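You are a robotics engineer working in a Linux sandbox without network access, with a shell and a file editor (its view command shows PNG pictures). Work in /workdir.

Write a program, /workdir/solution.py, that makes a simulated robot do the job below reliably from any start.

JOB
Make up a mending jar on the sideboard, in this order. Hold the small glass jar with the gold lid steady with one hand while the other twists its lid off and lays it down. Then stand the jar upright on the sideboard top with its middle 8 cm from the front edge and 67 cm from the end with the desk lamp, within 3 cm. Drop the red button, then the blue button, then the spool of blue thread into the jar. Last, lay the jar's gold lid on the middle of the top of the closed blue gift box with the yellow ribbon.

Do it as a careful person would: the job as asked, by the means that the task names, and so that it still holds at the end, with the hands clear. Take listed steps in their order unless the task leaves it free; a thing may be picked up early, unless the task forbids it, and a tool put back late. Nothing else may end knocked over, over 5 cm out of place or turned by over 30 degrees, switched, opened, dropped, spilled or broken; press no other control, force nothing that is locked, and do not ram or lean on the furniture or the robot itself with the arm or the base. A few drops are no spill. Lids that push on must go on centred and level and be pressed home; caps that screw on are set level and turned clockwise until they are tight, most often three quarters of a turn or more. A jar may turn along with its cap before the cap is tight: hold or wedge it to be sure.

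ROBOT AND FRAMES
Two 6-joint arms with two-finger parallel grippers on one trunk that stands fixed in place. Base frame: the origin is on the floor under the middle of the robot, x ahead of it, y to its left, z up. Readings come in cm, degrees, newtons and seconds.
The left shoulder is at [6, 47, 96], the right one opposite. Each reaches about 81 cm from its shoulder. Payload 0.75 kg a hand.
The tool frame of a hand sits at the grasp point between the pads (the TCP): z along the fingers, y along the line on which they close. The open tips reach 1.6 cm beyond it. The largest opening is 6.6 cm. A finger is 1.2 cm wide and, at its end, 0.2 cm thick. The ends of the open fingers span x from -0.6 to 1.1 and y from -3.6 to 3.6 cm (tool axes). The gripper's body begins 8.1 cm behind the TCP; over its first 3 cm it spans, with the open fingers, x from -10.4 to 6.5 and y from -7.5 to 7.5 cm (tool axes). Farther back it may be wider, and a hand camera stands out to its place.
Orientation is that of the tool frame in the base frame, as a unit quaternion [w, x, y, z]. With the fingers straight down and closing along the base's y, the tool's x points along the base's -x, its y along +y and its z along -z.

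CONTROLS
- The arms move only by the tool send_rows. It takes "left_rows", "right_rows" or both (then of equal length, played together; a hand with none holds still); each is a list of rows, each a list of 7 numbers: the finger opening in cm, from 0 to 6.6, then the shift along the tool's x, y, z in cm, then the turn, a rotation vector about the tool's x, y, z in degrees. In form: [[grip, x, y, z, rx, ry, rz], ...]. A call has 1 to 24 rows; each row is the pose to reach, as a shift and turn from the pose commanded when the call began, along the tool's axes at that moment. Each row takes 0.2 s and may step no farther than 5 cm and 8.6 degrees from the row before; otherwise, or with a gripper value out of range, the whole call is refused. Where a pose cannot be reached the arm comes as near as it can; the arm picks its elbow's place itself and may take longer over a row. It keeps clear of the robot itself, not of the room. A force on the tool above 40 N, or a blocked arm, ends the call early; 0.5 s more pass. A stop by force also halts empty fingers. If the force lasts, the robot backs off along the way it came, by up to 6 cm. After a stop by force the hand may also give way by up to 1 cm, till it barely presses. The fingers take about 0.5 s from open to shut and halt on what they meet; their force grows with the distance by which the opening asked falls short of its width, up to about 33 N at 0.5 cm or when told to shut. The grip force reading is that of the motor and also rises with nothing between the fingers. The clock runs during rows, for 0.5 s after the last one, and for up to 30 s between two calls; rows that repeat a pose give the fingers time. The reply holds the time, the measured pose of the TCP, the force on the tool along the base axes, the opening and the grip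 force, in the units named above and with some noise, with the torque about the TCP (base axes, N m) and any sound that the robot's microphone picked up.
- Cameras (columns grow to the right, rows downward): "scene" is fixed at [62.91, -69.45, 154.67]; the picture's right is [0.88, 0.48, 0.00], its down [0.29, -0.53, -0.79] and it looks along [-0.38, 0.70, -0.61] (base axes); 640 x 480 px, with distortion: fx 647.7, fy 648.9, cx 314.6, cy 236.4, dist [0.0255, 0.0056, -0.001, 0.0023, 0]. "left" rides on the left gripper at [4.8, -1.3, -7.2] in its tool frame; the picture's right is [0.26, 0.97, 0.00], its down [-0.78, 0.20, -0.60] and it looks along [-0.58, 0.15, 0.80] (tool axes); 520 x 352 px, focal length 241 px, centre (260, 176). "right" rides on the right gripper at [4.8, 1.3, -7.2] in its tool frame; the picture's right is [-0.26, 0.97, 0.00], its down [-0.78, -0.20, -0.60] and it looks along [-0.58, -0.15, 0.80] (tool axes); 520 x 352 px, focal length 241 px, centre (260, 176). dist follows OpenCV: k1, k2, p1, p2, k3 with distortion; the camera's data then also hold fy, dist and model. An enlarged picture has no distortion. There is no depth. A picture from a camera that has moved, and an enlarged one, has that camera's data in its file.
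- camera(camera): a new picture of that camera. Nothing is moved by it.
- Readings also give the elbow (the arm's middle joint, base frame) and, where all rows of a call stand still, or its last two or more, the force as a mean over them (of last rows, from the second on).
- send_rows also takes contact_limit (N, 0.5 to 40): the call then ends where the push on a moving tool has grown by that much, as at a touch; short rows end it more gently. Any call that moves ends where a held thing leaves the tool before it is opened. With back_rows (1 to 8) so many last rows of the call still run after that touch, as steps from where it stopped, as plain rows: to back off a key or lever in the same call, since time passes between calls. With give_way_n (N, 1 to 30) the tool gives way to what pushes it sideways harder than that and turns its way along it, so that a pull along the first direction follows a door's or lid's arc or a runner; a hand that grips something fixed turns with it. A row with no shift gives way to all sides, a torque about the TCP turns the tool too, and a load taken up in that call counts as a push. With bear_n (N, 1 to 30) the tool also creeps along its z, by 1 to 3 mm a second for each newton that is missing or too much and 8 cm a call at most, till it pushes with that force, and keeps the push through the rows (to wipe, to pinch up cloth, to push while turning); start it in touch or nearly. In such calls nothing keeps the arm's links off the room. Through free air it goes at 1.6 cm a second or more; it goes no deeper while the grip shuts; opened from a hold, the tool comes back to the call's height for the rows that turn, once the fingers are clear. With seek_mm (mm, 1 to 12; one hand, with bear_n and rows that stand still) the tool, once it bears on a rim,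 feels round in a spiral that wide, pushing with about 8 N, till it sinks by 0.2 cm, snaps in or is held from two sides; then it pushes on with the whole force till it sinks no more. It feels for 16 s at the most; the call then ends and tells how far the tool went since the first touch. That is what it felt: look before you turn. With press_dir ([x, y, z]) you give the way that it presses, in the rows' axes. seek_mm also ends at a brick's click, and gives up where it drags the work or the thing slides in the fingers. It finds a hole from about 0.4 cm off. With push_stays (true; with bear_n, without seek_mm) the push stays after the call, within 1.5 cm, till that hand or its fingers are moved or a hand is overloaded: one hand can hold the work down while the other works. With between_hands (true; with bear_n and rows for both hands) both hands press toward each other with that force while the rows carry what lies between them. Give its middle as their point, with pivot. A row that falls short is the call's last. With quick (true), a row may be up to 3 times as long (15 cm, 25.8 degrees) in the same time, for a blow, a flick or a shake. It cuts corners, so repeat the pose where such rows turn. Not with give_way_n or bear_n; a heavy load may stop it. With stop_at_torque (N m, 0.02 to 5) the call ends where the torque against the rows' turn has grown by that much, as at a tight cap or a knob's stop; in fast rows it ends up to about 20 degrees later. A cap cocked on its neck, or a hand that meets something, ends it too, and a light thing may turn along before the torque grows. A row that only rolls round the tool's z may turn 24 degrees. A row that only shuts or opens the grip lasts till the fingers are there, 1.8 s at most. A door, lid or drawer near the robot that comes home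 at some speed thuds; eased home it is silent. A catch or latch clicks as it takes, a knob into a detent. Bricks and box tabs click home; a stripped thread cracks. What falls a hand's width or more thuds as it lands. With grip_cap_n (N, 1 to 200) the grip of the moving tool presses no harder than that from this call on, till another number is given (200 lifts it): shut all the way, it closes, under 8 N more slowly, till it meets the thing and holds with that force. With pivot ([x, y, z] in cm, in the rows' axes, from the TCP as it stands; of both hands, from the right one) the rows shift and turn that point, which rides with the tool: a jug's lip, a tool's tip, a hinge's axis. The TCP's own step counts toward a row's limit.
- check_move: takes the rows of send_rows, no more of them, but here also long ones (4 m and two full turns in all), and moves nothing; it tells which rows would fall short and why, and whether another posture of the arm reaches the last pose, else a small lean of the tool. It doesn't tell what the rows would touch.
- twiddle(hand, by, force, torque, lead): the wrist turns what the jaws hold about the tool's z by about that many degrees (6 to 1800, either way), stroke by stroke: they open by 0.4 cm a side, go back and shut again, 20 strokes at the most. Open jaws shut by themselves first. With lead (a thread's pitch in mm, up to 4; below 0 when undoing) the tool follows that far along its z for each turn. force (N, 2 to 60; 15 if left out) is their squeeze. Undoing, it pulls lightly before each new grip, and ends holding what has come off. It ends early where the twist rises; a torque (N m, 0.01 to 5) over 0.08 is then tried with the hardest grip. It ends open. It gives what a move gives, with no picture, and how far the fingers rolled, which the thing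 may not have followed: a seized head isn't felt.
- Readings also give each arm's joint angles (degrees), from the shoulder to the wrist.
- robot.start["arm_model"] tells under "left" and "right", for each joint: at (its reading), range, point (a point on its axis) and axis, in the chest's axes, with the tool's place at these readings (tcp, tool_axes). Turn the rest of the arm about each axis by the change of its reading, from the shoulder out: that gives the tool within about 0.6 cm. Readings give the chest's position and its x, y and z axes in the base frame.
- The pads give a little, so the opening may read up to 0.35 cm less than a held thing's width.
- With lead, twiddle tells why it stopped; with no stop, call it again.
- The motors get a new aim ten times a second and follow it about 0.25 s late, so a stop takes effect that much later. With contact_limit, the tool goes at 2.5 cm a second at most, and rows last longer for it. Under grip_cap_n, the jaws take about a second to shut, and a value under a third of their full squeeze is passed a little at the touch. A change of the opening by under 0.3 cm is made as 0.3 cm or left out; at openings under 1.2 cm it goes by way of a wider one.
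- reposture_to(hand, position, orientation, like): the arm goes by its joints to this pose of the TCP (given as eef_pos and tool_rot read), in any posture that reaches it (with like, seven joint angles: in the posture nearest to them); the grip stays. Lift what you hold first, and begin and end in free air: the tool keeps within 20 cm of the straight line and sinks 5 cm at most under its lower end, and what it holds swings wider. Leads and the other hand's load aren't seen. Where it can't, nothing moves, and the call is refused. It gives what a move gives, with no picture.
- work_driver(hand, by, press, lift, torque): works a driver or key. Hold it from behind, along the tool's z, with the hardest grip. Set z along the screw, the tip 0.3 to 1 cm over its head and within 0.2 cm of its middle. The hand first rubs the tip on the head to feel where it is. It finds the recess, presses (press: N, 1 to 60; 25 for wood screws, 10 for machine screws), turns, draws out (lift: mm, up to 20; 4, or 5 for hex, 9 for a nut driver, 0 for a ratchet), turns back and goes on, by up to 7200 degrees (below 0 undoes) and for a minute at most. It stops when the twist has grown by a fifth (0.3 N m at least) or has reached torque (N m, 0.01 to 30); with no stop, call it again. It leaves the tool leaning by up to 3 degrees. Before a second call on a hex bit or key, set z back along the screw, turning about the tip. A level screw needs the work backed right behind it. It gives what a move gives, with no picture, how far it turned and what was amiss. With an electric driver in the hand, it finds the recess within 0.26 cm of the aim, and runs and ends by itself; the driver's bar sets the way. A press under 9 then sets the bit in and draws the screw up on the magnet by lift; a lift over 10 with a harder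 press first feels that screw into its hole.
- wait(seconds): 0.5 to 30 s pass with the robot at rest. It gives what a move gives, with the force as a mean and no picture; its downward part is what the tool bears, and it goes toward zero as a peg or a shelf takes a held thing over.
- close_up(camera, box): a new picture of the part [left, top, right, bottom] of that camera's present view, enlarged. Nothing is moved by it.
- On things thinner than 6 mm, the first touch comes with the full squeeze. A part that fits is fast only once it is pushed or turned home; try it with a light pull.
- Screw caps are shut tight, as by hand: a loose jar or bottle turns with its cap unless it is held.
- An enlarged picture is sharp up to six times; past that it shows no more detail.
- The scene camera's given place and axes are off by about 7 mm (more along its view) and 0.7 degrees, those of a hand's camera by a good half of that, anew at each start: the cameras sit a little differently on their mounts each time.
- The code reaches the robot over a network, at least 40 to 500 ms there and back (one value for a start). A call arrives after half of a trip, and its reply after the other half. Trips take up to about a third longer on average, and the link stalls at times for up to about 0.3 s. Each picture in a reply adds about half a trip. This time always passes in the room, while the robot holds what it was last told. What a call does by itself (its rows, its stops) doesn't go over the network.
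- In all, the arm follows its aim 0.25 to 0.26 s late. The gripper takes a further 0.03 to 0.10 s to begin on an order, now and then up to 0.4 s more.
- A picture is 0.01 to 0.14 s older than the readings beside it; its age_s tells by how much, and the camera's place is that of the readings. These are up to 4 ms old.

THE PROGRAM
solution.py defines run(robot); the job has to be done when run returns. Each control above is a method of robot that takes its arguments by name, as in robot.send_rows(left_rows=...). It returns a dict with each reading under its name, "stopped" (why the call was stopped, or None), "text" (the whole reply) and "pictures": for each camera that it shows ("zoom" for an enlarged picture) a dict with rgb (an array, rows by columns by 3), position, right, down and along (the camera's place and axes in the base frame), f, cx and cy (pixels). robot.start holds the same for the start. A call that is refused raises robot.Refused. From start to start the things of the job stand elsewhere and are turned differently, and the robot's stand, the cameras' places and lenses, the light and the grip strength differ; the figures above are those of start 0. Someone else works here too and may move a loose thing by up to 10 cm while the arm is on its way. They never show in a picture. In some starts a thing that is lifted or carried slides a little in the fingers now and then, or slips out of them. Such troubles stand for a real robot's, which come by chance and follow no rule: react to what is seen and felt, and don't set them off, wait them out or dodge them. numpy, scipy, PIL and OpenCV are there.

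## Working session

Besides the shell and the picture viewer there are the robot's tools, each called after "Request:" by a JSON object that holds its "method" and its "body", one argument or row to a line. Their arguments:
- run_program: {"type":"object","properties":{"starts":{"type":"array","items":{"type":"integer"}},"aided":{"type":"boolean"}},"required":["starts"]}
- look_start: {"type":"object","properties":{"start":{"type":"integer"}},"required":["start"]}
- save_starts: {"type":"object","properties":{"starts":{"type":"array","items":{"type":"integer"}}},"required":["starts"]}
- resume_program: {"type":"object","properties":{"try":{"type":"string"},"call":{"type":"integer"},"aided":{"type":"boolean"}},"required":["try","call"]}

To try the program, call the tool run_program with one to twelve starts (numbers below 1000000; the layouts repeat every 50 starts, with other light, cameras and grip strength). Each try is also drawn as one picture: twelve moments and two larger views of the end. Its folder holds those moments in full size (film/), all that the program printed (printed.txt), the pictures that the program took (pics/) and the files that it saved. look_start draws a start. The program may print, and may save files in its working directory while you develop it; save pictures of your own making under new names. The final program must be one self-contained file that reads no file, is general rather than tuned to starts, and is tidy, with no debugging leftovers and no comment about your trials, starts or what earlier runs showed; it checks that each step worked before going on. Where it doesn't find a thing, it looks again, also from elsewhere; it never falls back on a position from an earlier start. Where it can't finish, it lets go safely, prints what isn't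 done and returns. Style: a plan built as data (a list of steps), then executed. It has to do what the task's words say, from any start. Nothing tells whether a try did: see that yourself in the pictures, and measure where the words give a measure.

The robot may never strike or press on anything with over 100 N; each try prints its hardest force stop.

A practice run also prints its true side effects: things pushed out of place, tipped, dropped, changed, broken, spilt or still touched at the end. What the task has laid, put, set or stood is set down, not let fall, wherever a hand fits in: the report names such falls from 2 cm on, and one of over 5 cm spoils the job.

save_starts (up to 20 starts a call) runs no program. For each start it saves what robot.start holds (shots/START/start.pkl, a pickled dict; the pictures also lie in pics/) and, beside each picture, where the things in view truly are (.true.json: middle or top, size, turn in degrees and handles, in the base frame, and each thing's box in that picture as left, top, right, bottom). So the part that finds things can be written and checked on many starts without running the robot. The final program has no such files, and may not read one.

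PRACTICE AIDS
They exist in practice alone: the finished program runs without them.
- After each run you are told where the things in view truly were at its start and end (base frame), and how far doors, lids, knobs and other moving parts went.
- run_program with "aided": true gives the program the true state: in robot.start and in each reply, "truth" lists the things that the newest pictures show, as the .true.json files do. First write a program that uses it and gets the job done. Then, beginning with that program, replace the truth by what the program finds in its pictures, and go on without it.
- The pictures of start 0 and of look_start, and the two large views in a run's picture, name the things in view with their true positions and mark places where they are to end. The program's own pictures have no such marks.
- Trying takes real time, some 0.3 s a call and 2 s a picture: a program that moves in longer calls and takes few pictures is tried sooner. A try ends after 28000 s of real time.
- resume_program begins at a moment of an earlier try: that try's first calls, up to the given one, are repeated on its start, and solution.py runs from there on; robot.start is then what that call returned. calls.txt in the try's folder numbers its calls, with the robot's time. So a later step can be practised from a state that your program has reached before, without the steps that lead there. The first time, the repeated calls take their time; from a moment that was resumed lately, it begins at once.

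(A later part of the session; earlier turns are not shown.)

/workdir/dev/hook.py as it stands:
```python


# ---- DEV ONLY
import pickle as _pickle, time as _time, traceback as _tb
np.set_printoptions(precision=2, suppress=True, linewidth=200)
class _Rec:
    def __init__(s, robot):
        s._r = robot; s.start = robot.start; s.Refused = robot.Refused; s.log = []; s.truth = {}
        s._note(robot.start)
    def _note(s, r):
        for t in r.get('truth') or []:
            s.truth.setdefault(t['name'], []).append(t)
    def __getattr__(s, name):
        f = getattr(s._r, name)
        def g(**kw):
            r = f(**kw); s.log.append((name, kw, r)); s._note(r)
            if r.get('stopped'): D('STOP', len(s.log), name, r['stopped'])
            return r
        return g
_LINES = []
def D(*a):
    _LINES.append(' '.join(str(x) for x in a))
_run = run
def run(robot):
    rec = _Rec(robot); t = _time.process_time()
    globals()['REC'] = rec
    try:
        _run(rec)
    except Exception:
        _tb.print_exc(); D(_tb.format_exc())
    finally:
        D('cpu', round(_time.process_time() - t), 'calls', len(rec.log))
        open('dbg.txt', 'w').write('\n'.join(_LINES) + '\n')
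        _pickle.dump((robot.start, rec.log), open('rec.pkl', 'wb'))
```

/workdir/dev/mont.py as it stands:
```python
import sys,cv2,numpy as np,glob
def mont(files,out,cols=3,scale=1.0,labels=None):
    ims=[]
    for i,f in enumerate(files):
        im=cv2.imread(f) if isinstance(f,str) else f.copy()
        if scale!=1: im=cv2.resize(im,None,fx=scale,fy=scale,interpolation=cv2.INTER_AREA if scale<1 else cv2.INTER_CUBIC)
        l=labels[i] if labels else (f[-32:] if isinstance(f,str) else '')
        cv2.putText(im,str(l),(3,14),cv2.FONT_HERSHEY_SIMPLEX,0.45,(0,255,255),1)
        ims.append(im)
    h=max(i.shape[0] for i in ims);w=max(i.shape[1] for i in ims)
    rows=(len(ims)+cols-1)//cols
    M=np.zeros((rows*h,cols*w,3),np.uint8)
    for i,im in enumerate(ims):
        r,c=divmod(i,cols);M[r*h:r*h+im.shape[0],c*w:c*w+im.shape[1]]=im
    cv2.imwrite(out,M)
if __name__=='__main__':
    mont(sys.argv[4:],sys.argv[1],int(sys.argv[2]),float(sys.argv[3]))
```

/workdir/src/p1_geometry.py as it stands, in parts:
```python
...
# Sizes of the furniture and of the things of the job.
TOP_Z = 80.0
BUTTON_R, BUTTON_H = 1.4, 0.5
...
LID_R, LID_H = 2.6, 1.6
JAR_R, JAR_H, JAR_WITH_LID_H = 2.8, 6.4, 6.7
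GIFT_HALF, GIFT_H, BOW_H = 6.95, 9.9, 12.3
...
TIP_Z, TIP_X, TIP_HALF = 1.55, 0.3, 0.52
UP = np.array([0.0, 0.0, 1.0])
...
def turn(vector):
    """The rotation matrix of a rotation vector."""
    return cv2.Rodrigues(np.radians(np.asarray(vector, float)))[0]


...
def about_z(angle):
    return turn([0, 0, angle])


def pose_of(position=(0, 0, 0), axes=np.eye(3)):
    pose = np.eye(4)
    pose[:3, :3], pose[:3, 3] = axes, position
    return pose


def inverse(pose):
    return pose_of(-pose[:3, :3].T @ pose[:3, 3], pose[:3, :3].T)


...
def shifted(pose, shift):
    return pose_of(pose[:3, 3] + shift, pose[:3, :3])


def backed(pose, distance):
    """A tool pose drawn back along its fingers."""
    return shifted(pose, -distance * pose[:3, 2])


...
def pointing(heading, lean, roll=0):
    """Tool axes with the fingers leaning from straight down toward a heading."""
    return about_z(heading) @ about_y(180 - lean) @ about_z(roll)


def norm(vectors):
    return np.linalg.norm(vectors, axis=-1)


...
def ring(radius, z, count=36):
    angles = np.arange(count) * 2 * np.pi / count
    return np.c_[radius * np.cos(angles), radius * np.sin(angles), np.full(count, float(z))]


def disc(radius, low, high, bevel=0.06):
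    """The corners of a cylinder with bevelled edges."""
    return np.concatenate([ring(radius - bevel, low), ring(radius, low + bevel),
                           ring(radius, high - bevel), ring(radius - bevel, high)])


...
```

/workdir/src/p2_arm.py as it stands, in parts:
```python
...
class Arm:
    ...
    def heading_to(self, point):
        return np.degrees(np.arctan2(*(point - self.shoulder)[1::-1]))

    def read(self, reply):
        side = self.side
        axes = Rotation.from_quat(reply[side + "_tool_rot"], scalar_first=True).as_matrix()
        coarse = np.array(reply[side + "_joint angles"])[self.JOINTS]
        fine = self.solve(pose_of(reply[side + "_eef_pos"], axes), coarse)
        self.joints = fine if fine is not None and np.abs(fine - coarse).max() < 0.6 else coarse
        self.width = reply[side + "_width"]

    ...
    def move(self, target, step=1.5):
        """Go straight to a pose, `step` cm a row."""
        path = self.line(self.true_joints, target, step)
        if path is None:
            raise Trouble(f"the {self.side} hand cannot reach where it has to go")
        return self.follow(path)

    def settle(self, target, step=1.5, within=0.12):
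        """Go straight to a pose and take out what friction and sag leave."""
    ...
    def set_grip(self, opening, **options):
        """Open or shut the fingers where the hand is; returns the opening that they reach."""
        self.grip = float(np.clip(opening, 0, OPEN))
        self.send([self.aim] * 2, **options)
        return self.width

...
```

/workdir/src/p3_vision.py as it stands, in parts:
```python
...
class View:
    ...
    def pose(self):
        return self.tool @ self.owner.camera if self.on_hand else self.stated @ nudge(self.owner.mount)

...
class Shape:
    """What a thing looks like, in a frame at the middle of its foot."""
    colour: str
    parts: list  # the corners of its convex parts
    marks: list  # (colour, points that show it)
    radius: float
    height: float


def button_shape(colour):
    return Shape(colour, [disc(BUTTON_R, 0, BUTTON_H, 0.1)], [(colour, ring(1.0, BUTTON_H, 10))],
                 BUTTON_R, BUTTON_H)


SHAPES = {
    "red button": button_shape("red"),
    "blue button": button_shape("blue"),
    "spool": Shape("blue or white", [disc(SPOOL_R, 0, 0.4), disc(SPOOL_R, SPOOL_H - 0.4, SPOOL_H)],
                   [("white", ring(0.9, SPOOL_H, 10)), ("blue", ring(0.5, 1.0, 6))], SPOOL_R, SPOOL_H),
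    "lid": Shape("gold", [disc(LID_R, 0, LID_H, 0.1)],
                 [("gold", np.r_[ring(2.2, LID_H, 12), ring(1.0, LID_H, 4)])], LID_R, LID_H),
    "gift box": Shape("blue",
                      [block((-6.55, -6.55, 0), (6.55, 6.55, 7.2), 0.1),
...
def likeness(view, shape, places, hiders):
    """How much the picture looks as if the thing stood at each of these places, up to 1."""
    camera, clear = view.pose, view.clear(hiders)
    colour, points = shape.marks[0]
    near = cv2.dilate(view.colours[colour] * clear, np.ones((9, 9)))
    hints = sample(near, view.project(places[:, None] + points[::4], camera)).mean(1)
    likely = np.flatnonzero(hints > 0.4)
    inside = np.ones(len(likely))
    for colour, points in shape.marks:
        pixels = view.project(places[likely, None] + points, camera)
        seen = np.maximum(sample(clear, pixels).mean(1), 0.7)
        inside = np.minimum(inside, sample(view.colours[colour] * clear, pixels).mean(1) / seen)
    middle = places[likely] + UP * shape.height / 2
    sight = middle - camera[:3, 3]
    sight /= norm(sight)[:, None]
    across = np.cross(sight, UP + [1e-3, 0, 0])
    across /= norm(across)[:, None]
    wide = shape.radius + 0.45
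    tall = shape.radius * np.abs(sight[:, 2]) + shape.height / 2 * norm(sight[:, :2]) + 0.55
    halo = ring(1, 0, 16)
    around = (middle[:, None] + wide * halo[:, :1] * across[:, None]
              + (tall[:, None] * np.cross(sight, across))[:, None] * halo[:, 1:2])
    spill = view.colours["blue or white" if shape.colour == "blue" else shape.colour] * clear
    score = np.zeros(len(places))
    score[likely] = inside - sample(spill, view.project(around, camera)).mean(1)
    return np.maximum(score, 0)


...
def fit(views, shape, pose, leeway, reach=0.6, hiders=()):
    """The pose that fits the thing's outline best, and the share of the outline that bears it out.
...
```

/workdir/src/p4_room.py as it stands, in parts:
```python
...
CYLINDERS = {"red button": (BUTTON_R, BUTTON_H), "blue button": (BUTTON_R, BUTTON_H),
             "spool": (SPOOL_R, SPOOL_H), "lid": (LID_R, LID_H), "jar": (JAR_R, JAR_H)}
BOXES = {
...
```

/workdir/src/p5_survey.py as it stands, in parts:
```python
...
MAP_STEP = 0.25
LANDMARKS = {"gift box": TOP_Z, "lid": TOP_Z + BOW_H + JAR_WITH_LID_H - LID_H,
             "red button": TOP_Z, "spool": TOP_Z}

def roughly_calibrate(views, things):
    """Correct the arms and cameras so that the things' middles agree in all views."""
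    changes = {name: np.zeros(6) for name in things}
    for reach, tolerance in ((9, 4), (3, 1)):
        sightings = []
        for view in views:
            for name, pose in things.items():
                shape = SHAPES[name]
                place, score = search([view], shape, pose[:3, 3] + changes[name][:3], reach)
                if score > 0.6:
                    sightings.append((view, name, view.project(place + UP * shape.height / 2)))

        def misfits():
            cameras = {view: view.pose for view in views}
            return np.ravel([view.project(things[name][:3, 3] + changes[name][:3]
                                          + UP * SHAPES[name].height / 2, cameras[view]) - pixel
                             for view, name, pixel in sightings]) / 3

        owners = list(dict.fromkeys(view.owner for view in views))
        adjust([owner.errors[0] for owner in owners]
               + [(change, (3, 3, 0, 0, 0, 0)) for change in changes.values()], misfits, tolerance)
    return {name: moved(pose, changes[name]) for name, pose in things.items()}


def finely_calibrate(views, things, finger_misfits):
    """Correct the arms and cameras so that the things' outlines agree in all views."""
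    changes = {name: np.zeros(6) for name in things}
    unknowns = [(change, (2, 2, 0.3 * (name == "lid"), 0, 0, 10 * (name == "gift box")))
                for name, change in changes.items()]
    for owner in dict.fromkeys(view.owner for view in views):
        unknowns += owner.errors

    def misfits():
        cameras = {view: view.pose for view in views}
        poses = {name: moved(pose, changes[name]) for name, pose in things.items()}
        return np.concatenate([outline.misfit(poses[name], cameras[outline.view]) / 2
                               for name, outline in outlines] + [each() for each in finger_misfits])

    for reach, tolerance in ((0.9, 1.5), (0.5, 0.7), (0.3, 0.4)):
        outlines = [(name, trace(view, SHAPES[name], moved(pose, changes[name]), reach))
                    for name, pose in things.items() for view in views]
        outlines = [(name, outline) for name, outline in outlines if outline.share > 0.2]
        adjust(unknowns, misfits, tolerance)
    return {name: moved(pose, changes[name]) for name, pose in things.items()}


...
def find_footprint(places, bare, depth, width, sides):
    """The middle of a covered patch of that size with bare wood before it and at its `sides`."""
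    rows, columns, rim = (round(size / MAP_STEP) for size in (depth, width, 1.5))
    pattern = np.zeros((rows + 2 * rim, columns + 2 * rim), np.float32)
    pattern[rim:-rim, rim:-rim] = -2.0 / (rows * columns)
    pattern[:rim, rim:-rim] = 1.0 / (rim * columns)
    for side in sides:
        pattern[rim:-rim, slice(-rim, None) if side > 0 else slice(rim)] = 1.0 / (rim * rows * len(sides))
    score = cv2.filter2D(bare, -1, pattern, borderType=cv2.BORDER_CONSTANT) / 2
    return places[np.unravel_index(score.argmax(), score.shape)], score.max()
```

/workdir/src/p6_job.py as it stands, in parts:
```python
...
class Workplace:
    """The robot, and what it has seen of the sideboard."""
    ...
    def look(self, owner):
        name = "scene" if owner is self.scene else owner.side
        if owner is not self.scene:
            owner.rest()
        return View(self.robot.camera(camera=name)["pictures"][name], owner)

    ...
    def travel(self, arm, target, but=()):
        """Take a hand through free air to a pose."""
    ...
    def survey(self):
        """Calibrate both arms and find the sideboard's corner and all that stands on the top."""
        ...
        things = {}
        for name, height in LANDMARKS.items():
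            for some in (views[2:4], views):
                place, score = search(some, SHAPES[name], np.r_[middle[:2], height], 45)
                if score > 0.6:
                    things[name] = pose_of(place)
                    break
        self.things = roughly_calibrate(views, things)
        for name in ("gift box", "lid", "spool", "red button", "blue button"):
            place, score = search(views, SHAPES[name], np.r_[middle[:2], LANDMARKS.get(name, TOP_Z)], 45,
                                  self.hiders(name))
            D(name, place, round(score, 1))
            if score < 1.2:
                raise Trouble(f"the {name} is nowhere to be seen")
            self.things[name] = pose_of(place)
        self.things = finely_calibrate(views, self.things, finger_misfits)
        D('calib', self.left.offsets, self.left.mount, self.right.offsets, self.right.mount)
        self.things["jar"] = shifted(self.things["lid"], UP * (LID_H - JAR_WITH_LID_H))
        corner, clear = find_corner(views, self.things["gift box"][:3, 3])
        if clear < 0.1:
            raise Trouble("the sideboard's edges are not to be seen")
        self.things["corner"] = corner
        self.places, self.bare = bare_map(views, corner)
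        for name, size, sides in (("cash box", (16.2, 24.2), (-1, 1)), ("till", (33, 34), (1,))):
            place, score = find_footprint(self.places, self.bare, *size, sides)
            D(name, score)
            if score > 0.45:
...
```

View /workdir/dev/m1.png

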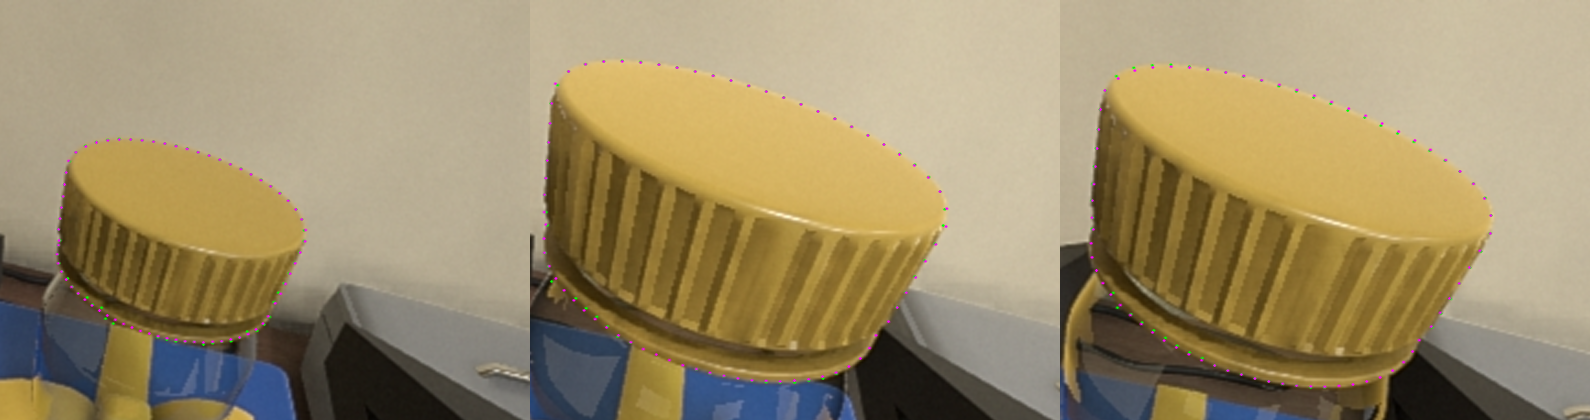

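```bash
cd /workdir; python3 - <<'E'
p=open('src/p3_vision.py').read()
p=p.replace('''    "gift box": Shape(''','''    "closed jar": Shape("gold", [disc(LID_R, COLLAR_Z, CLOSED_JAR_H, 0.1)],
                        [("gold", np.r_[ring(2.2, CLOSED_JAR_H, 12), ring(1.0, CLOSED_JAR_H, 4)])],
                        LID_R, CLOSED_JAR_H, COLLAR_Z),
    "gift box": Shape(''')
p=p.replace('''    height: float

''','''    height: float
    low: float = 0.0  # where the part that shows begins

    @property
    def middle(self):
        return UP * (self.low + self.height) / 2

''',1)
p=p.replace("middle = places[likely] + UP * shape.height / 2","middle = places[likely] + shape.middle").replace("+ shape.height / 2 * norm(sight[:, :2]) + 0.55","+ (shape.height - shape.low) / 2 * norm(sight[:, :2]) + 0.55")
open('src/p3_vision.py','w').write(p)
p=open('src/p1_geometry.py').read()
p=p.replace("JAR_R, JAR_H, JAR_WITH_LID_H = 2.8, 6.4, 6.7","JAR_R, JAR_H, CLOSED_JAR_H = 2.8, 6.4, 6.7\nCOLLAR_R, COLLAR_Z = 2.57, 4.6  # the gold ring round the jar's neck")
open('src/p1_geometry.py','w').write(p)
p=open('src/p4_room.py').read()
p=p.replace('''"jar": (JAR_R, JAR_H)}''','''"jar": (JAR_R, JAR_H),
             "closed jar": (JAR_R, CLOSED_JAR_H)}''')
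open('src/p4_room.py','w').write(p)
p=open('src/p5_survey.py').read()
p=p.replace('''"lid": TOP_Z + BOW_H + JAR_WITH_LID_H - LID_H,
             "red''','''"closed jar": TOP_Z + BOW_H, "red''').replace("place + UP * shape.height / 2","place + shape.middle").replace("+ UP * SHAPES[name].height / 2","+ SHAPES[name].middle").replace('name == "lid"','name == "closed jar"')
p=p.replace('''borderType=cv2.BORDER_CONSTANT) / 2
''','''borderType=cv2.BORDER_CONSTANT) / 2
    score[places[..., 0] + depth / 2 > TOP_DEPTH] = 0
''')
open('src/p5_survey.py','w').write(p)
p=open('src/p1_geometry.py').read()
p=p.replace("TOP_Z = 80.0","TOP_Z, TOP_DEPTH = 80.0, 42.0")
open('src/p1_geometry.py','w').write(p)
p=open('src/p6_job.py').read()
p=p.replace('("gift box", "lid", "spool"','("gift box", "closed jar", "spool"').replace('''        self.things["jar"] = shifted(self.things["lid"], UP * (LID_H - JAR_WITH_LID_H))
''','')
open('src/p6_job.py','w').write(p)
E
cat > dev/e6.py <<'E'


def run(robot):
    w = Workplace(robot); L, R = w.left, w.right
    w.survey(); N = 'closed jar'
    front = w.things['corner'][0, 3]
    def side_grasp(jar, heading):
        axes = pointing(heading, 85, 180)
        return pose_of(jar[:3, 3] + 2.6 * UP - 0.3 * axes[:, 2], axes)
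    for i, (back, up) in enumerate(((5, 5), (3.5, 2))):
        t = shifted(backed(side_grasp(w.things[N], 0), back), up * UP)
        if i == 0: w.travel(L, t)
        L.settle(t, within=.4); v = w.look(L)
        w.things[N], sup = fit([v], SHAPES[N], w.things[N], (.5, .5, .5, 0, 0, 0))
        D('jar', w.things[N][:3, 3], sup)
    g = side_grasp(w.things[N], 0)
    L.move(backed(g, 2.5), 1); D(L.settle(g, .7), L.pose[:3, 3] - g[:3, 3])
    before = L.pose
    D('width', L.set_grip(0)); L.holds, L.held_at = N, inverse(before) @ w.things.pop(N)
    L.move(shifted(L.pose, 3 * UP), .7); D(L.pose[:3, 3] - before[:3, 3], len(robot.log))
    P = pose_of((front + 5, -12, 95), about_z(-30)) @ inverse(L.held_at)
    w.travel(L, P); L.settle(P, within=.5); w.look(L)
    jar = L.pose @ L.held_at
    h = R.heading_to(jar[:3, 3])
    def top(jar):
        tilt = turn(np.degrees(np.cross(UP, jar[:3, 2])))
        return pose_of(jar[:3, 3] + jar[:3, 2] * (5.1 + TIP_Z + .25), tilt @ pointing(h, 0))
    for i, back in enumerate((6, 2.5)):
        t = backed(top(jar), back)
        if i == 0: w.travel(R, t)
        R.settle(t, within=.4); v = w.look(R)
        new, sup = fit([v], SHAPES[N], jar, (.7, .7, .7, 0, 0, 0), 1.0)
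        D('jar', new[:3, 3] - jar[:3, 3], sup); jar = new
    D(R.settle(top(jar), .7)); w.look(R); w.look(L); w.look(w.scene)
    D('width', R.set_grip(0), len(robot.log))
    r = robot.twiddle(hand='right', by=-720, force=30, torque=1.5, lead=-3); D(r['text'][-400:], r['time_s'])
    R.read(r); R.aim, R.trail = R.joints.copy(), np.zeros(6); R.grip = 0 if R.width < 5.4 else 6.6
    w.look(R); w.look(L)
    R.move(backed(R.pose, 3), .5); w.look(R); w.look(L); w.look(w.scene)
E
sed -i "s/^        _tb.print_exc(); D(_tb.format_exc())/        D(_tb.format_exc()); print(_tb.format_exc()[-200:])/" dev/hook.py
dev/build.sh dev/e6.py
```

```text
1076 solution.py
```

Request:
{"method": "run_program", "body": {
  "starts": [1,2,3,4],
  "aided": true
}}

```text
start 1: the program ran to its end; ended at 197 s after 71 calls; force stops 0; side effects: jar small is still touched; picture: runs/012_start1/film.png
truly, at the start (base frame, cm): small honey jar middle [45.0, 13.0, 95.5], turned -90.0 degrees; sideboard top top [49.8, -4.0, 80.0], turned -90.0 degrees; coat button middle [30.5, 1.2, 80.2], turned 31.0 degrees; jar small top [45.0, 13.0, 92.7], turned -90.0 degrees; coat button middle [45.9, 0.6, 80.2], turned -23.0 degrees; thread spool middle [42.6, -16.1, 82.1], turned 51.0 degrees; small honey jar lid middle [45.0, 13.0, 98.2], turned -90.0 degrees; gift box lid middle [45.0, 13.0, 89.7], turned -90.0 degrees; gift box middle [45.0, 13.0, 84.8], turned -90.0 degrees; coin middle [36.0, -16.0, 80.1], turned -90.0 degrees; coin middle [34.0, -20.0, 80.1], turned -90.0 degrees; cash box key middle [48.9, -13.1, 83.6], turned to 0.0 degrees (shut 0.0, open 90.0); coin middle [36.0, -24.0, 80.1], turned -90.0 degrees; twenty pence till key middle [41.0,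 -40.8, 93.4], slid to -0.0 (shut 0.0, open 0.4); coin middle [34.0, -28.0, 80.1], turned -90.0 degrees; cash box lid middle [57.7, -13.0, 87.6], turned to -0.0 degrees (shut 0.0, open 105.0)
truly, at the end (base frame, cm): small honey jar middle [33.4, -12.3, 97.6], turned -116.0 degrees; sideboard top top [49.8, -4.0, 80.0], turned -90.0 degrees; coat button middle [30.5, 1.2, 80.2], turned 31.0 degrees; jar small top [33.3, -12.2, 94.8], turned -116.0 degrees; coat button middle [45.9, 0.6, 80.2], turned -23.0 degrees; thread spool middle [42.6, -16.1, 82.1], turned 51.0 degrees; small honey jar lid middle [33.4, -12.3, 100.5], turned 28.0 degrees; gift box lid middle [45.0, 13.0, 89.7], turned -90.0 degrees; coin middle [36.0, -16.0, 80.1], turned -90.0 degrees; coin middle [34.0, -20.0, 80.1], turned -90.0 degrees; cash box key middle [48.9, -13.1, 83.6], turned to 0.0 degrees (shut 0.0, open 90.0); coin middle [36.0, -24.0, 80.1], turned -90.0 degrees; coin middle [34.0, -28.0, 80.1], turned -90.0 degrees; cash box lid middle [57.7, -13.0, 87.6], turned to -0.0 degrees (shut 0.0, open 105.0); cash box middle [58.0, -13.0, 82.6], turned -90.0 degrees; twenty pence till key middle [41.0, -40.8, 93.4], slid to -0.0 (shut 0.0, open 0.4)
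truly, parts that move: cash box key turns from 0 (shut) to 90 (open) degrees: 0 at the start, 0 to 0 on the way, 0 at the end; twenty pence till key slides from 0 (shut) to 4 (open) mm: -0 at the start, -0 to -0 on the way, -0 at the end; cash box lid turns from 0 (shut) to 105 (open) degrees: -0 at the start, -0 to -0 on the way, -0 at the end; fifty pence till key slides from 0 (shut) to 4 (open) mm: -0 at the start, -0 to -0 on the way, -0 at the end; one pound fifty till key slides from 0 (shut) to 4 (open) mm: -0 at the start, -0 to -0 on the way, -0 at the end; clear till key slides from 0 (shut) to 4 (open) mm: -0 at the start, -0 to -0 on the way, -0 at the end; top sideboard drawer slides from 0 (shut) to 308 (open) mm: 0 at the start, 0 to 0 on the way, 0 at the end
^^^^^^^^^^^^^^^^^
  File "solution.py", line 324, in move
    raise Trouble(f"the {self.side} hand cannot reach where it has to go")
<run_path>.Trouble: the right hand cannot reach where it has to go

start 2: the program ran to its end; ended at 170 s after 75 calls; force stops 0; side effects: jar small is still touched; picture: runs/012_start2/film.png
truly, at the start (base frame, cm): small honey jar middle [40.0, 13.0, 95.5], turned -90.0 degrees; sideboard top top [44.8, -4.0, 80.0], turned -90.0 degrees; coat button middle [41.3, -13.3, 80.2], turned 105.0 degrees; jar small top [40.0, 13.0, 92.7], turned -90.0 degrees; coat button middle [39.8, -5.1, 80.2], turned 133.0 degrees; thread spool middle [29.9, -11.4, 82.1], turned 140.0 degrees; small honey jar lid middle [40.0, 13.0, 98.2], turned -90.0 degrees; gift box lid middle [40.0, 13.0, 89.7], turned -90.0 degrees; gift box middle [40.0, 13.0, 84.8], turned -90.0 degrees; cash box key middle [43.9, -13.1, 83.6], turned to 0.0 degrees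 (shut 0.0, open 90.0); coin middle [31.0, -16.0, 80.1], turned -90.0 degrees; coin middle [29.0, -20.0, 80.1], turned -90.0 degrees; cash box lid middle [52.8, -13.0, 87.6], turned to -0.0 degrees (shut 0.0, open 105.0); coin middle [31.0, -24.0, 80.1], turned -90.0 degrees; twenty pence till key middle [36.0, -40.8, 93.4], slid to -0.0 (shut 0.0, open 0.4); coin middle [29.0, -28.0, 80.1], turned -90.0 degrees
truly, at the end (base frame, cm): small honey jar middle [28.9, -11.8, 97.3], turned -114.0 degrees; coat button middle [41.3, -13.3, 80.2], turned 105.0 degrees; jar small top [28.9, -11.8, 94.5], turned -114.0 degrees; coat button middle [39.8, -5.1, 80.2], turned 133.0 degrees; thread spool middle [29.9, -11.4, 82.1], turned 140.0 degrees; small honey jar lid middle [28.8, -11.8, 100.2], turned 29.0 degrees; gift box lid middle [40.0, 13.0, 89.7], turned -90.0 degrees; coin middle [31.0, -16.0, 80.1], turned -90.0 degrees; coin middle [29.0, -20.0, 80.1], turned -90.0 degrees; cash box key middle [43.9, -13.1, 83.6], turned to 0.0 degrees (shut 0.0, open 90.0); coin middle [31.0, -24.0, 80.1], turned -90.0 degrees; coin middle [29.0, -28.0, 80.1], turned -90.0 degrees; cash box lid middle [52.8, -13.0, 87.6], turned to -0.0 degrees (shut 0.0, open 105.0); cash box middle [53.0, -13.0, 82.6], turned -90.0 degrees; twenty pence till key middle [36.0, -40.8, 93.4], slid to -0.0 (shut 0.0, open 0.4); gift box middle [40.0, 13.0, 84.8], turned -90.0 degrees
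truly, parts that move: cash box key turns from 0 (shut) to 90 (open) degrees: 0 at the start, 0 to 0 on the way, 0 at the end; cash box lid turns from 0 (shut) to 105 (open) degrees: -0 at the start, -0 to -0 on the way, -0 at the end; twenty pence till key slides from 0 (shut) to 4 (open) mm: -0 at the start, -0 to -0 on the way, -0 at the end; fifty pence till key slides from 0 (shut) to 4 (open) mm: -0 at the start, -0 to -0 on the way, -0 at the end; one pound fifty till key slides from 0 (shut) to 4 (open) mm: -0 at the start, -0 to -0 on the way, -0 at the end; clear till key slides from 0 (shut) to 4 (open) mm: -0 at the start, -0 to -0 on the way, -0 at the end; top sideboard drawer slides from 0 (shut) to 308 (open) mm: 0 at the start, 0 to 0 on the way, 0 at the end
^^^^^^^^^^^^^^^^^
  File "solution.py", line 324, in move
    raise Trouble(f"the {self.side} hand cannot reach where it has to go")
<run_path>.Trouble: the right hand cannot reach where it has to go

start 3: the program ran to its end; ended at 156 s after 79 calls; force stops 0; side effects: jar small is still touched; jar small/cap is still touched; picture: runs/012_start3/film.png
truly, at the start (base frame, cm): small honey jar middle [50.0, 13.0, 95.5], turned -90.0 degrees; sideboard top top [54.8, -4.0, 80.0], turned -90.0 degrees; coat button middle [50.9, 3.0, 80.2], turned -166.0 degrees; jar small top [50.0, 13.0, 92.7], turned -90.0 degrees; coat button middle [50.1, -14.0, 80.2], turned -23.0 degrees; thread spool middle [50.4, -4.5, 82.1], turned 75.0 degrees; small honey jar lid middle [50.0, 13.0, 98.2], turned -90.0 degrees; gift box lid middle [50.0, 13.0, 89.7], turned -90.0 degrees; fifty pence till key middle [46.0, -46.4, 93.4], slid to -0.0 (shut 0.0, open 0.4); one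 pound fifty till key middle [46.0, -52.0, 93.4], slid to -0.0 (shut 0.0, open 0.4); twenty pence till key middle [46.0, -40.8, 93.4], slid to -0.0 (shut 0.0, open 0.4); clear till key middle [46.0, -57.6, 93.4], slid to -0.0 (shut 0.0, open 0.4); cash till key middle [46.0, -63.2, 93.4], slid to -0.0 (shut 0.0, open 0.4); shop till middle [53.0, -52.0, 90.2], turned -90.0 degrees; till drawer middle [47.6, -52.0, 83.2], slid to 0.0 (shut 0.0, open 15.0); gift box middle [50.0, 13.0, 84.8], turned -90.0 degrees
truly, at the end (base frame, cm): small honey jar middle [39.1, -12.1, 99.5], turned -115.0 degrees; coat button middle [50.9, 3.0, 80.2], turned -166.0 degrees; jar small top [39.2, -12.2, 96.7], turned -115.0 degrees; coat button middle [50.1, -14.0, 80.2], turned -23.0 degrees; thread spool middle [50.4, -4.5, 82.1], turned 75.0 degrees; small honey jar lid middle [39.0, -12.1, 102.4], turned 31.0 degrees; gift box lid middle [50.0, 13.0, 89.7], turned -90.0 degrees; coin middle [41.0, -16.0, 80.1], turned -90.0 degrees; coin middle [39.0, -20.0, 80.1], turned -90.0 degrees; cash box key middle [53.9, -13.1, 83.6], turned to 0.0 degrees (shut 0.0, open 90.0); coin middle [41.0, -24.0, 80.1], turned -90.0 degrees; coin middle [39.0, -28.0, 80.1], turned -90.0 degrees; cash box lid middle [62.8, -13.0, 87.6], turned to -0.0 degrees (shut 0.0, open 105.0); cash box middle [63.0, -13.0, 82.6], turned -90.0 degrees; twenty pence till key middle [46.0, -40.8, 93.4], slid to -0.0 (shut 0.0, open 0.4); gift box middle [50.0, 13.0, 84.8], turned -90.0 degrees
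truly, parts that move: fifty pence till key slides from 0 (shut) to 4 (open) mm: -0 at the start, -0 to -0 on the way, -0 at the end; one pound fifty till key slides from 0 (shut) to 4 (open) mm: -0 at the start, -0 to -0 on the way, -0 at the end; twenty pence till key slides from 0 (shut) to 4 (open) mm: -0 at the start, -0 to -0 on the way, -0 at the end; clear till key slides from 0 (shut) to 4 (open) mm: -0 at the start, -0 to -0 on the way, -0 at the end; cash till key slides from 0 (shut) to 4 (open) mm: -0 at the start, -0 to -0 on the way, -0 at the end; till drawer slides from 0 (shut) to 150 (open) mm: 0 at the start, 0 to 0 on the way, 0 at the end; cash box key turns from 0 (shut) to 90 (open) degrees: 0 at the start, 0 to 0 on the way, 0 at the end; cash box lid turns from 0 (shut) to 105 (open) degrees: -0 at the start, -0 to -0 on the way, -0 at the end

start 4: the program ran to its end; ended at 171 s after 73 calls; force stops 0; side effects: jar small is still touched; jar small/cap is still touched; picture: runs/012_start4/film.png
truly, at the start (base frame, cm): small honey jar middle [45.0, 13.0, 95.5], turned -90.0 degrees; sideboard top top [49.8, -4.0, 80.0], turned -90.0 degrees; coat button middle [31.3, 3.2, 80.2], turned -173.0 degrees; jar small top [45.0, 13.0, 92.7], turned -90.0 degrees; coat button middle [39.9, -15.9, 80.2], turned 98.0 degrees; thread spool middle [33.3, -11.3, 82.1], turned 11.0 degrees; small honey jar lid middle [45.0, 13.0, 98.2], turned -90.0 degrees; gift box lid middle [45.0, 13.0, 89.7], turned -90.0 degrees; fifty pence till key middle [41.0, -46.4, 93.4], slid to -0.0 (shut 0.0, open 0.4); one pound fifty till key middle [41.0, -52.0, 93.4], slid to -0.0 (shut 0.0, open 0.4); twenty pence till key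 middle [41.0, -40.8, 93.4], slid to -0.0 (shut 0.0, open 0.4); clear till key middle [41.0, -57.6, 93.4], slid to -0.0 (shut 0.0, open 0.4); cash till key middle [41.0, -63.2, 93.4], slid to -0.0 (shut 0.0, open 0.4); shop till middle [48.0, -52.0, 90.2], turned -90.0 degrees; till drawer middle [42.6, -52.0, 83.2], slid to 0.0 (shut 0.0, open 15.0); gift box middle [45.0, 13.0, 84.8], turned -90.0 degrees
truly, at the end (base frame, cm): small honey jar middle [33.4, -12.0, 97.4], turned -114.0 degrees; sideboard top top [49.8, -4.0, 80.0], turned -90.0 degrees; coat button middle [31.3, 3.2, 80.2], turned -173.0 degrees; jar small top [32.3, -11.2, 94.9], turned -114.0 degrees; coat button middle [39.9, -15.9, 80.2], turned 98.0 degrees; thread spool middle [33.3, -11.3, 82.1], turned 11.0 degrees; small honey jar lid middle [34.6, -12.9, 99.9], turned 29.0 degrees; gift box lid middle [45.0, 13.0, 89.7], turned -90.0 degrees; coin middle [36.0, -16.0, 80.1], turned -90.0 degrees; coin middle [34.0, -20.0, 80.1], turned -90.0 degrees; cash box key middle [48.9, -13.1, 83.6], turned to 0.0 degrees (shut 0.0, open 90.0); coin middle [36.0, -24.0, 80.1], turned -90.0 degrees; coin middle [34.0, -28.0, 80.1], turned -90.0 degrees; cash box lid middle [57.8, -13.0, 87.6], turned to -0.0 degrees (shut 0.0, open 105.0); cash box middle [58.0, -13.0, 82.6], turned -90.0 degrees; twenty pence till key middle [41.0, -40.8, 93.4], slid to -0.0 (shut 0.0, open 0.4)
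truly, parts that move: fifty pence till key slides from 0 (shut) to 4 (open) mm: -0 at the start, -0 to -0 on the way, -0 at the end; one pound fifty till key slides from 0 (shut) to 4 (open) mm: -0 at the start, -0 to -0 on the way, -0 at the end; twenty pence till key slides from 0 (shut) to 4 (open) mm: -0 at the start, -0 to -0 on the way, -0 at the end; clear till key slides from 0 (shut) to 4 (open) mm: -0 at the start, -0 to -0 on the way, -0 at the end; cash till key slides from 0 (shut) to 4 (open) mm: -0 at the start, -0 to -0 on the way, -0 at the end; till drawer slides from 0 (shut) to 150 (open) mm: 0 at the start, 0 to 0 on the way, 0 at the end; cash box key turns from 0 (shut) to 90 (open) degrees: 0 at the start, 0 to 0 on the way, 0 at the end; cash box lid turns from 0 (shut) to 105 (open) degrees: -0 at the start, -0 to -0 on the way, -0 at the end
^^^^^^^^^^^^^^^^^
  File "solution.py", line 324, in move
    raise Trouble(f"the {self.side} hand cannot reach where it has to go")
<run_path>.Trouble: the right hand cannot reach where it has to go
```

```bash
cd /workdir; for s in 1 4; do sed -n '/^calib/,$p' runs/012_start$s/dbg.txt | grep -v -E '^(  File|    |\{|Trace|cash|till)' | cut -c1-260; done; for s in 2 3; do grep -A3 "chest axes" runs/012_start$s/dbg.txt | tail -3|cut -c1-400; done;  python3 dev/mont.py dev/m1.png 4 .7 $(ls runs/012_start3/pics/*.png | tail -8)
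```

```text
calib [ 0.11  0.11  0.03 -0.95  0.73  1.01] [0.02 0.37 0.06 0.38 0.1  0.25] [-1.37  0.07  0.02  3.97  0.46 -2.33] [ 0.21 -0.02 -0.97  0.24 -0.17 -0.12]
travel left [ 39.57  13.23 100.27] 1 -0.2 1.5 [  68.   18.  116. -102.   71.  -45.]
   settle 0 [ 0.02  0.06 -0.27] 1.0
jar [44.87 13.37 92.21] 0.8833333333333334
   settle 0 [ 0.   -0.1   0.02] 0.3
jar [44.91 13.36 92.22] 0.9833333333333333
   settle 0 [0.05 0.04 0.05] 0.3
True [0.05 0.04 0.05]
width 5.32
[0.07 0.07 2.58] 49
travel left [ 33.78 -11.84  97.67] 1 0.0 1.7 [  78.   41.   79. -110.   52.  -55.]
travel right [ 33.82 -11.99 107.94] 1 1.3 3.0 [ 51.  18.  61.   0. 100.  -0.]
   settle 0 [ 0.12  0.23 -0.3 ] 0.4
jar [-0.14  0.01  0.05] 0.9833333333333333
   settle 0 [ 0.04 -0.02  0.2 ] 0.1
jar [-0.   -0.03 -0.02] 0.9833333333333333
   settle 0 [-0.02 -0.   -0.05] 0.1
True
width 5.04 66
STOP 67 twiddle the force on the tool changed by as much as was asked; the commanded pose is now the measured one
34, -0.17, -0.01]
right_width: 6.6
right_gripper_force: 0.1
right_joint angles: [53.8, 16.5, 0.0, 69.1, -4.2, 93.5, -175.0]
right_elbow: [14.43, -35.48, 123.1]
chest position: [-0.0, -0.01, 96.0]
chest axes: [[1.0, 0.0, 0.0], [0.0, 1.0, 0.0], [0.0, 0.0, 1.0]]
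stopped: the force on the tool changed by as much as was asked; the commanded pose is now the measured one
fingers rolled: -152.0
strokes: 4 192.6
<run_path>.Trouble: the right hand cannot reach where it has to go

cpu 11 calls 71
calib [-0.25 -0.18 -0.04  1.69  1.11 -0.61] [ 0.09  0.6  -0.46  0.01 -0.07 -0.19] [-1.    0.47  0.08  0.74  3.7  -3.63] [-0.27 -0.22  0.2   0.25  0.05 -0.06]
travel left [ 39.14  12.64 100.22] 1 -0.2 1.5 [  69.   18.  115. -101.   71.  -46.]
   settle 0 [ 0.04  0.04 -0.18] 0.4
jar [44.58 12.8  92.38] 0.9166666666666666
   settle 0 [-0.08  0.03 -0.05] 0.4
jar [44.5  12.77 92.37] 0.95
   settle 0 [-0.06 -0.01  0.02] 0.5
True [-0.06 -0.01  0.02]
width 5.36
[0.08 0.01 2.4 ] 49
travel left [ 33.27 -11.83  97.65] 1 -0.0 1.7 [  78.   41.   80. -109.   52.  -54.]
travel right [ 33.41 -12.15 108.11] 1 1.3 3.0 [ 52.  17.  63.  -0. 100.   0.]
   settle 0 [ 0.12  0.21 -0.06] 0.4
jar [-0.18 -0.01 -0.04] 0.9666666666666667
   settle 0 [ 0.03  0.04 -0.41] 0.2
   settle 1 [-0.01  0.01  0.12] 0.2
jar [-0.02 -0.06 -0.02] 0.9666666666666667
   settle 0 [ 0.03 -0.04  0.16] 0.1
   settle 1 [ 0.06 -0.01  0.06] 0.1
True
width 5.05 68
STOP 69 twiddle the grip shut on nothing
1.2, -1.1, -0.4]
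right_mean force: [-1.0, -0.95, -0.9]
right_ft_torque: [0.1, -0.1, -0.01]
right_width: 0.43
right_gripper_force: 32.6
right_joint angles: [54.0, 15.0, 0.0, 75.1, -1.1, 84.3, -172.9]
right_elbow: [14.0, -36.1, 123.39]
chest position: [-0.02, 0.0, 96.0]
chest axes: [[1.0, 0.0, 0.0], [0.0, 1.0, 0.0], [0.0, 0.0, 1.0]]
fingers rolled: -150.0
strokes: 2
stopped: the grip shut on nothing 167.6
<run_path>.Trouble: the right hand cannot reach where it has to go

cpu 11 calls 73
fingers rolled: -153.0
strokes: 5 167.3
Traceback (most recent call last):
fingers rolled: -153.0
strokes: 5
stopped: the arm has no room for the strokes 148.2
```

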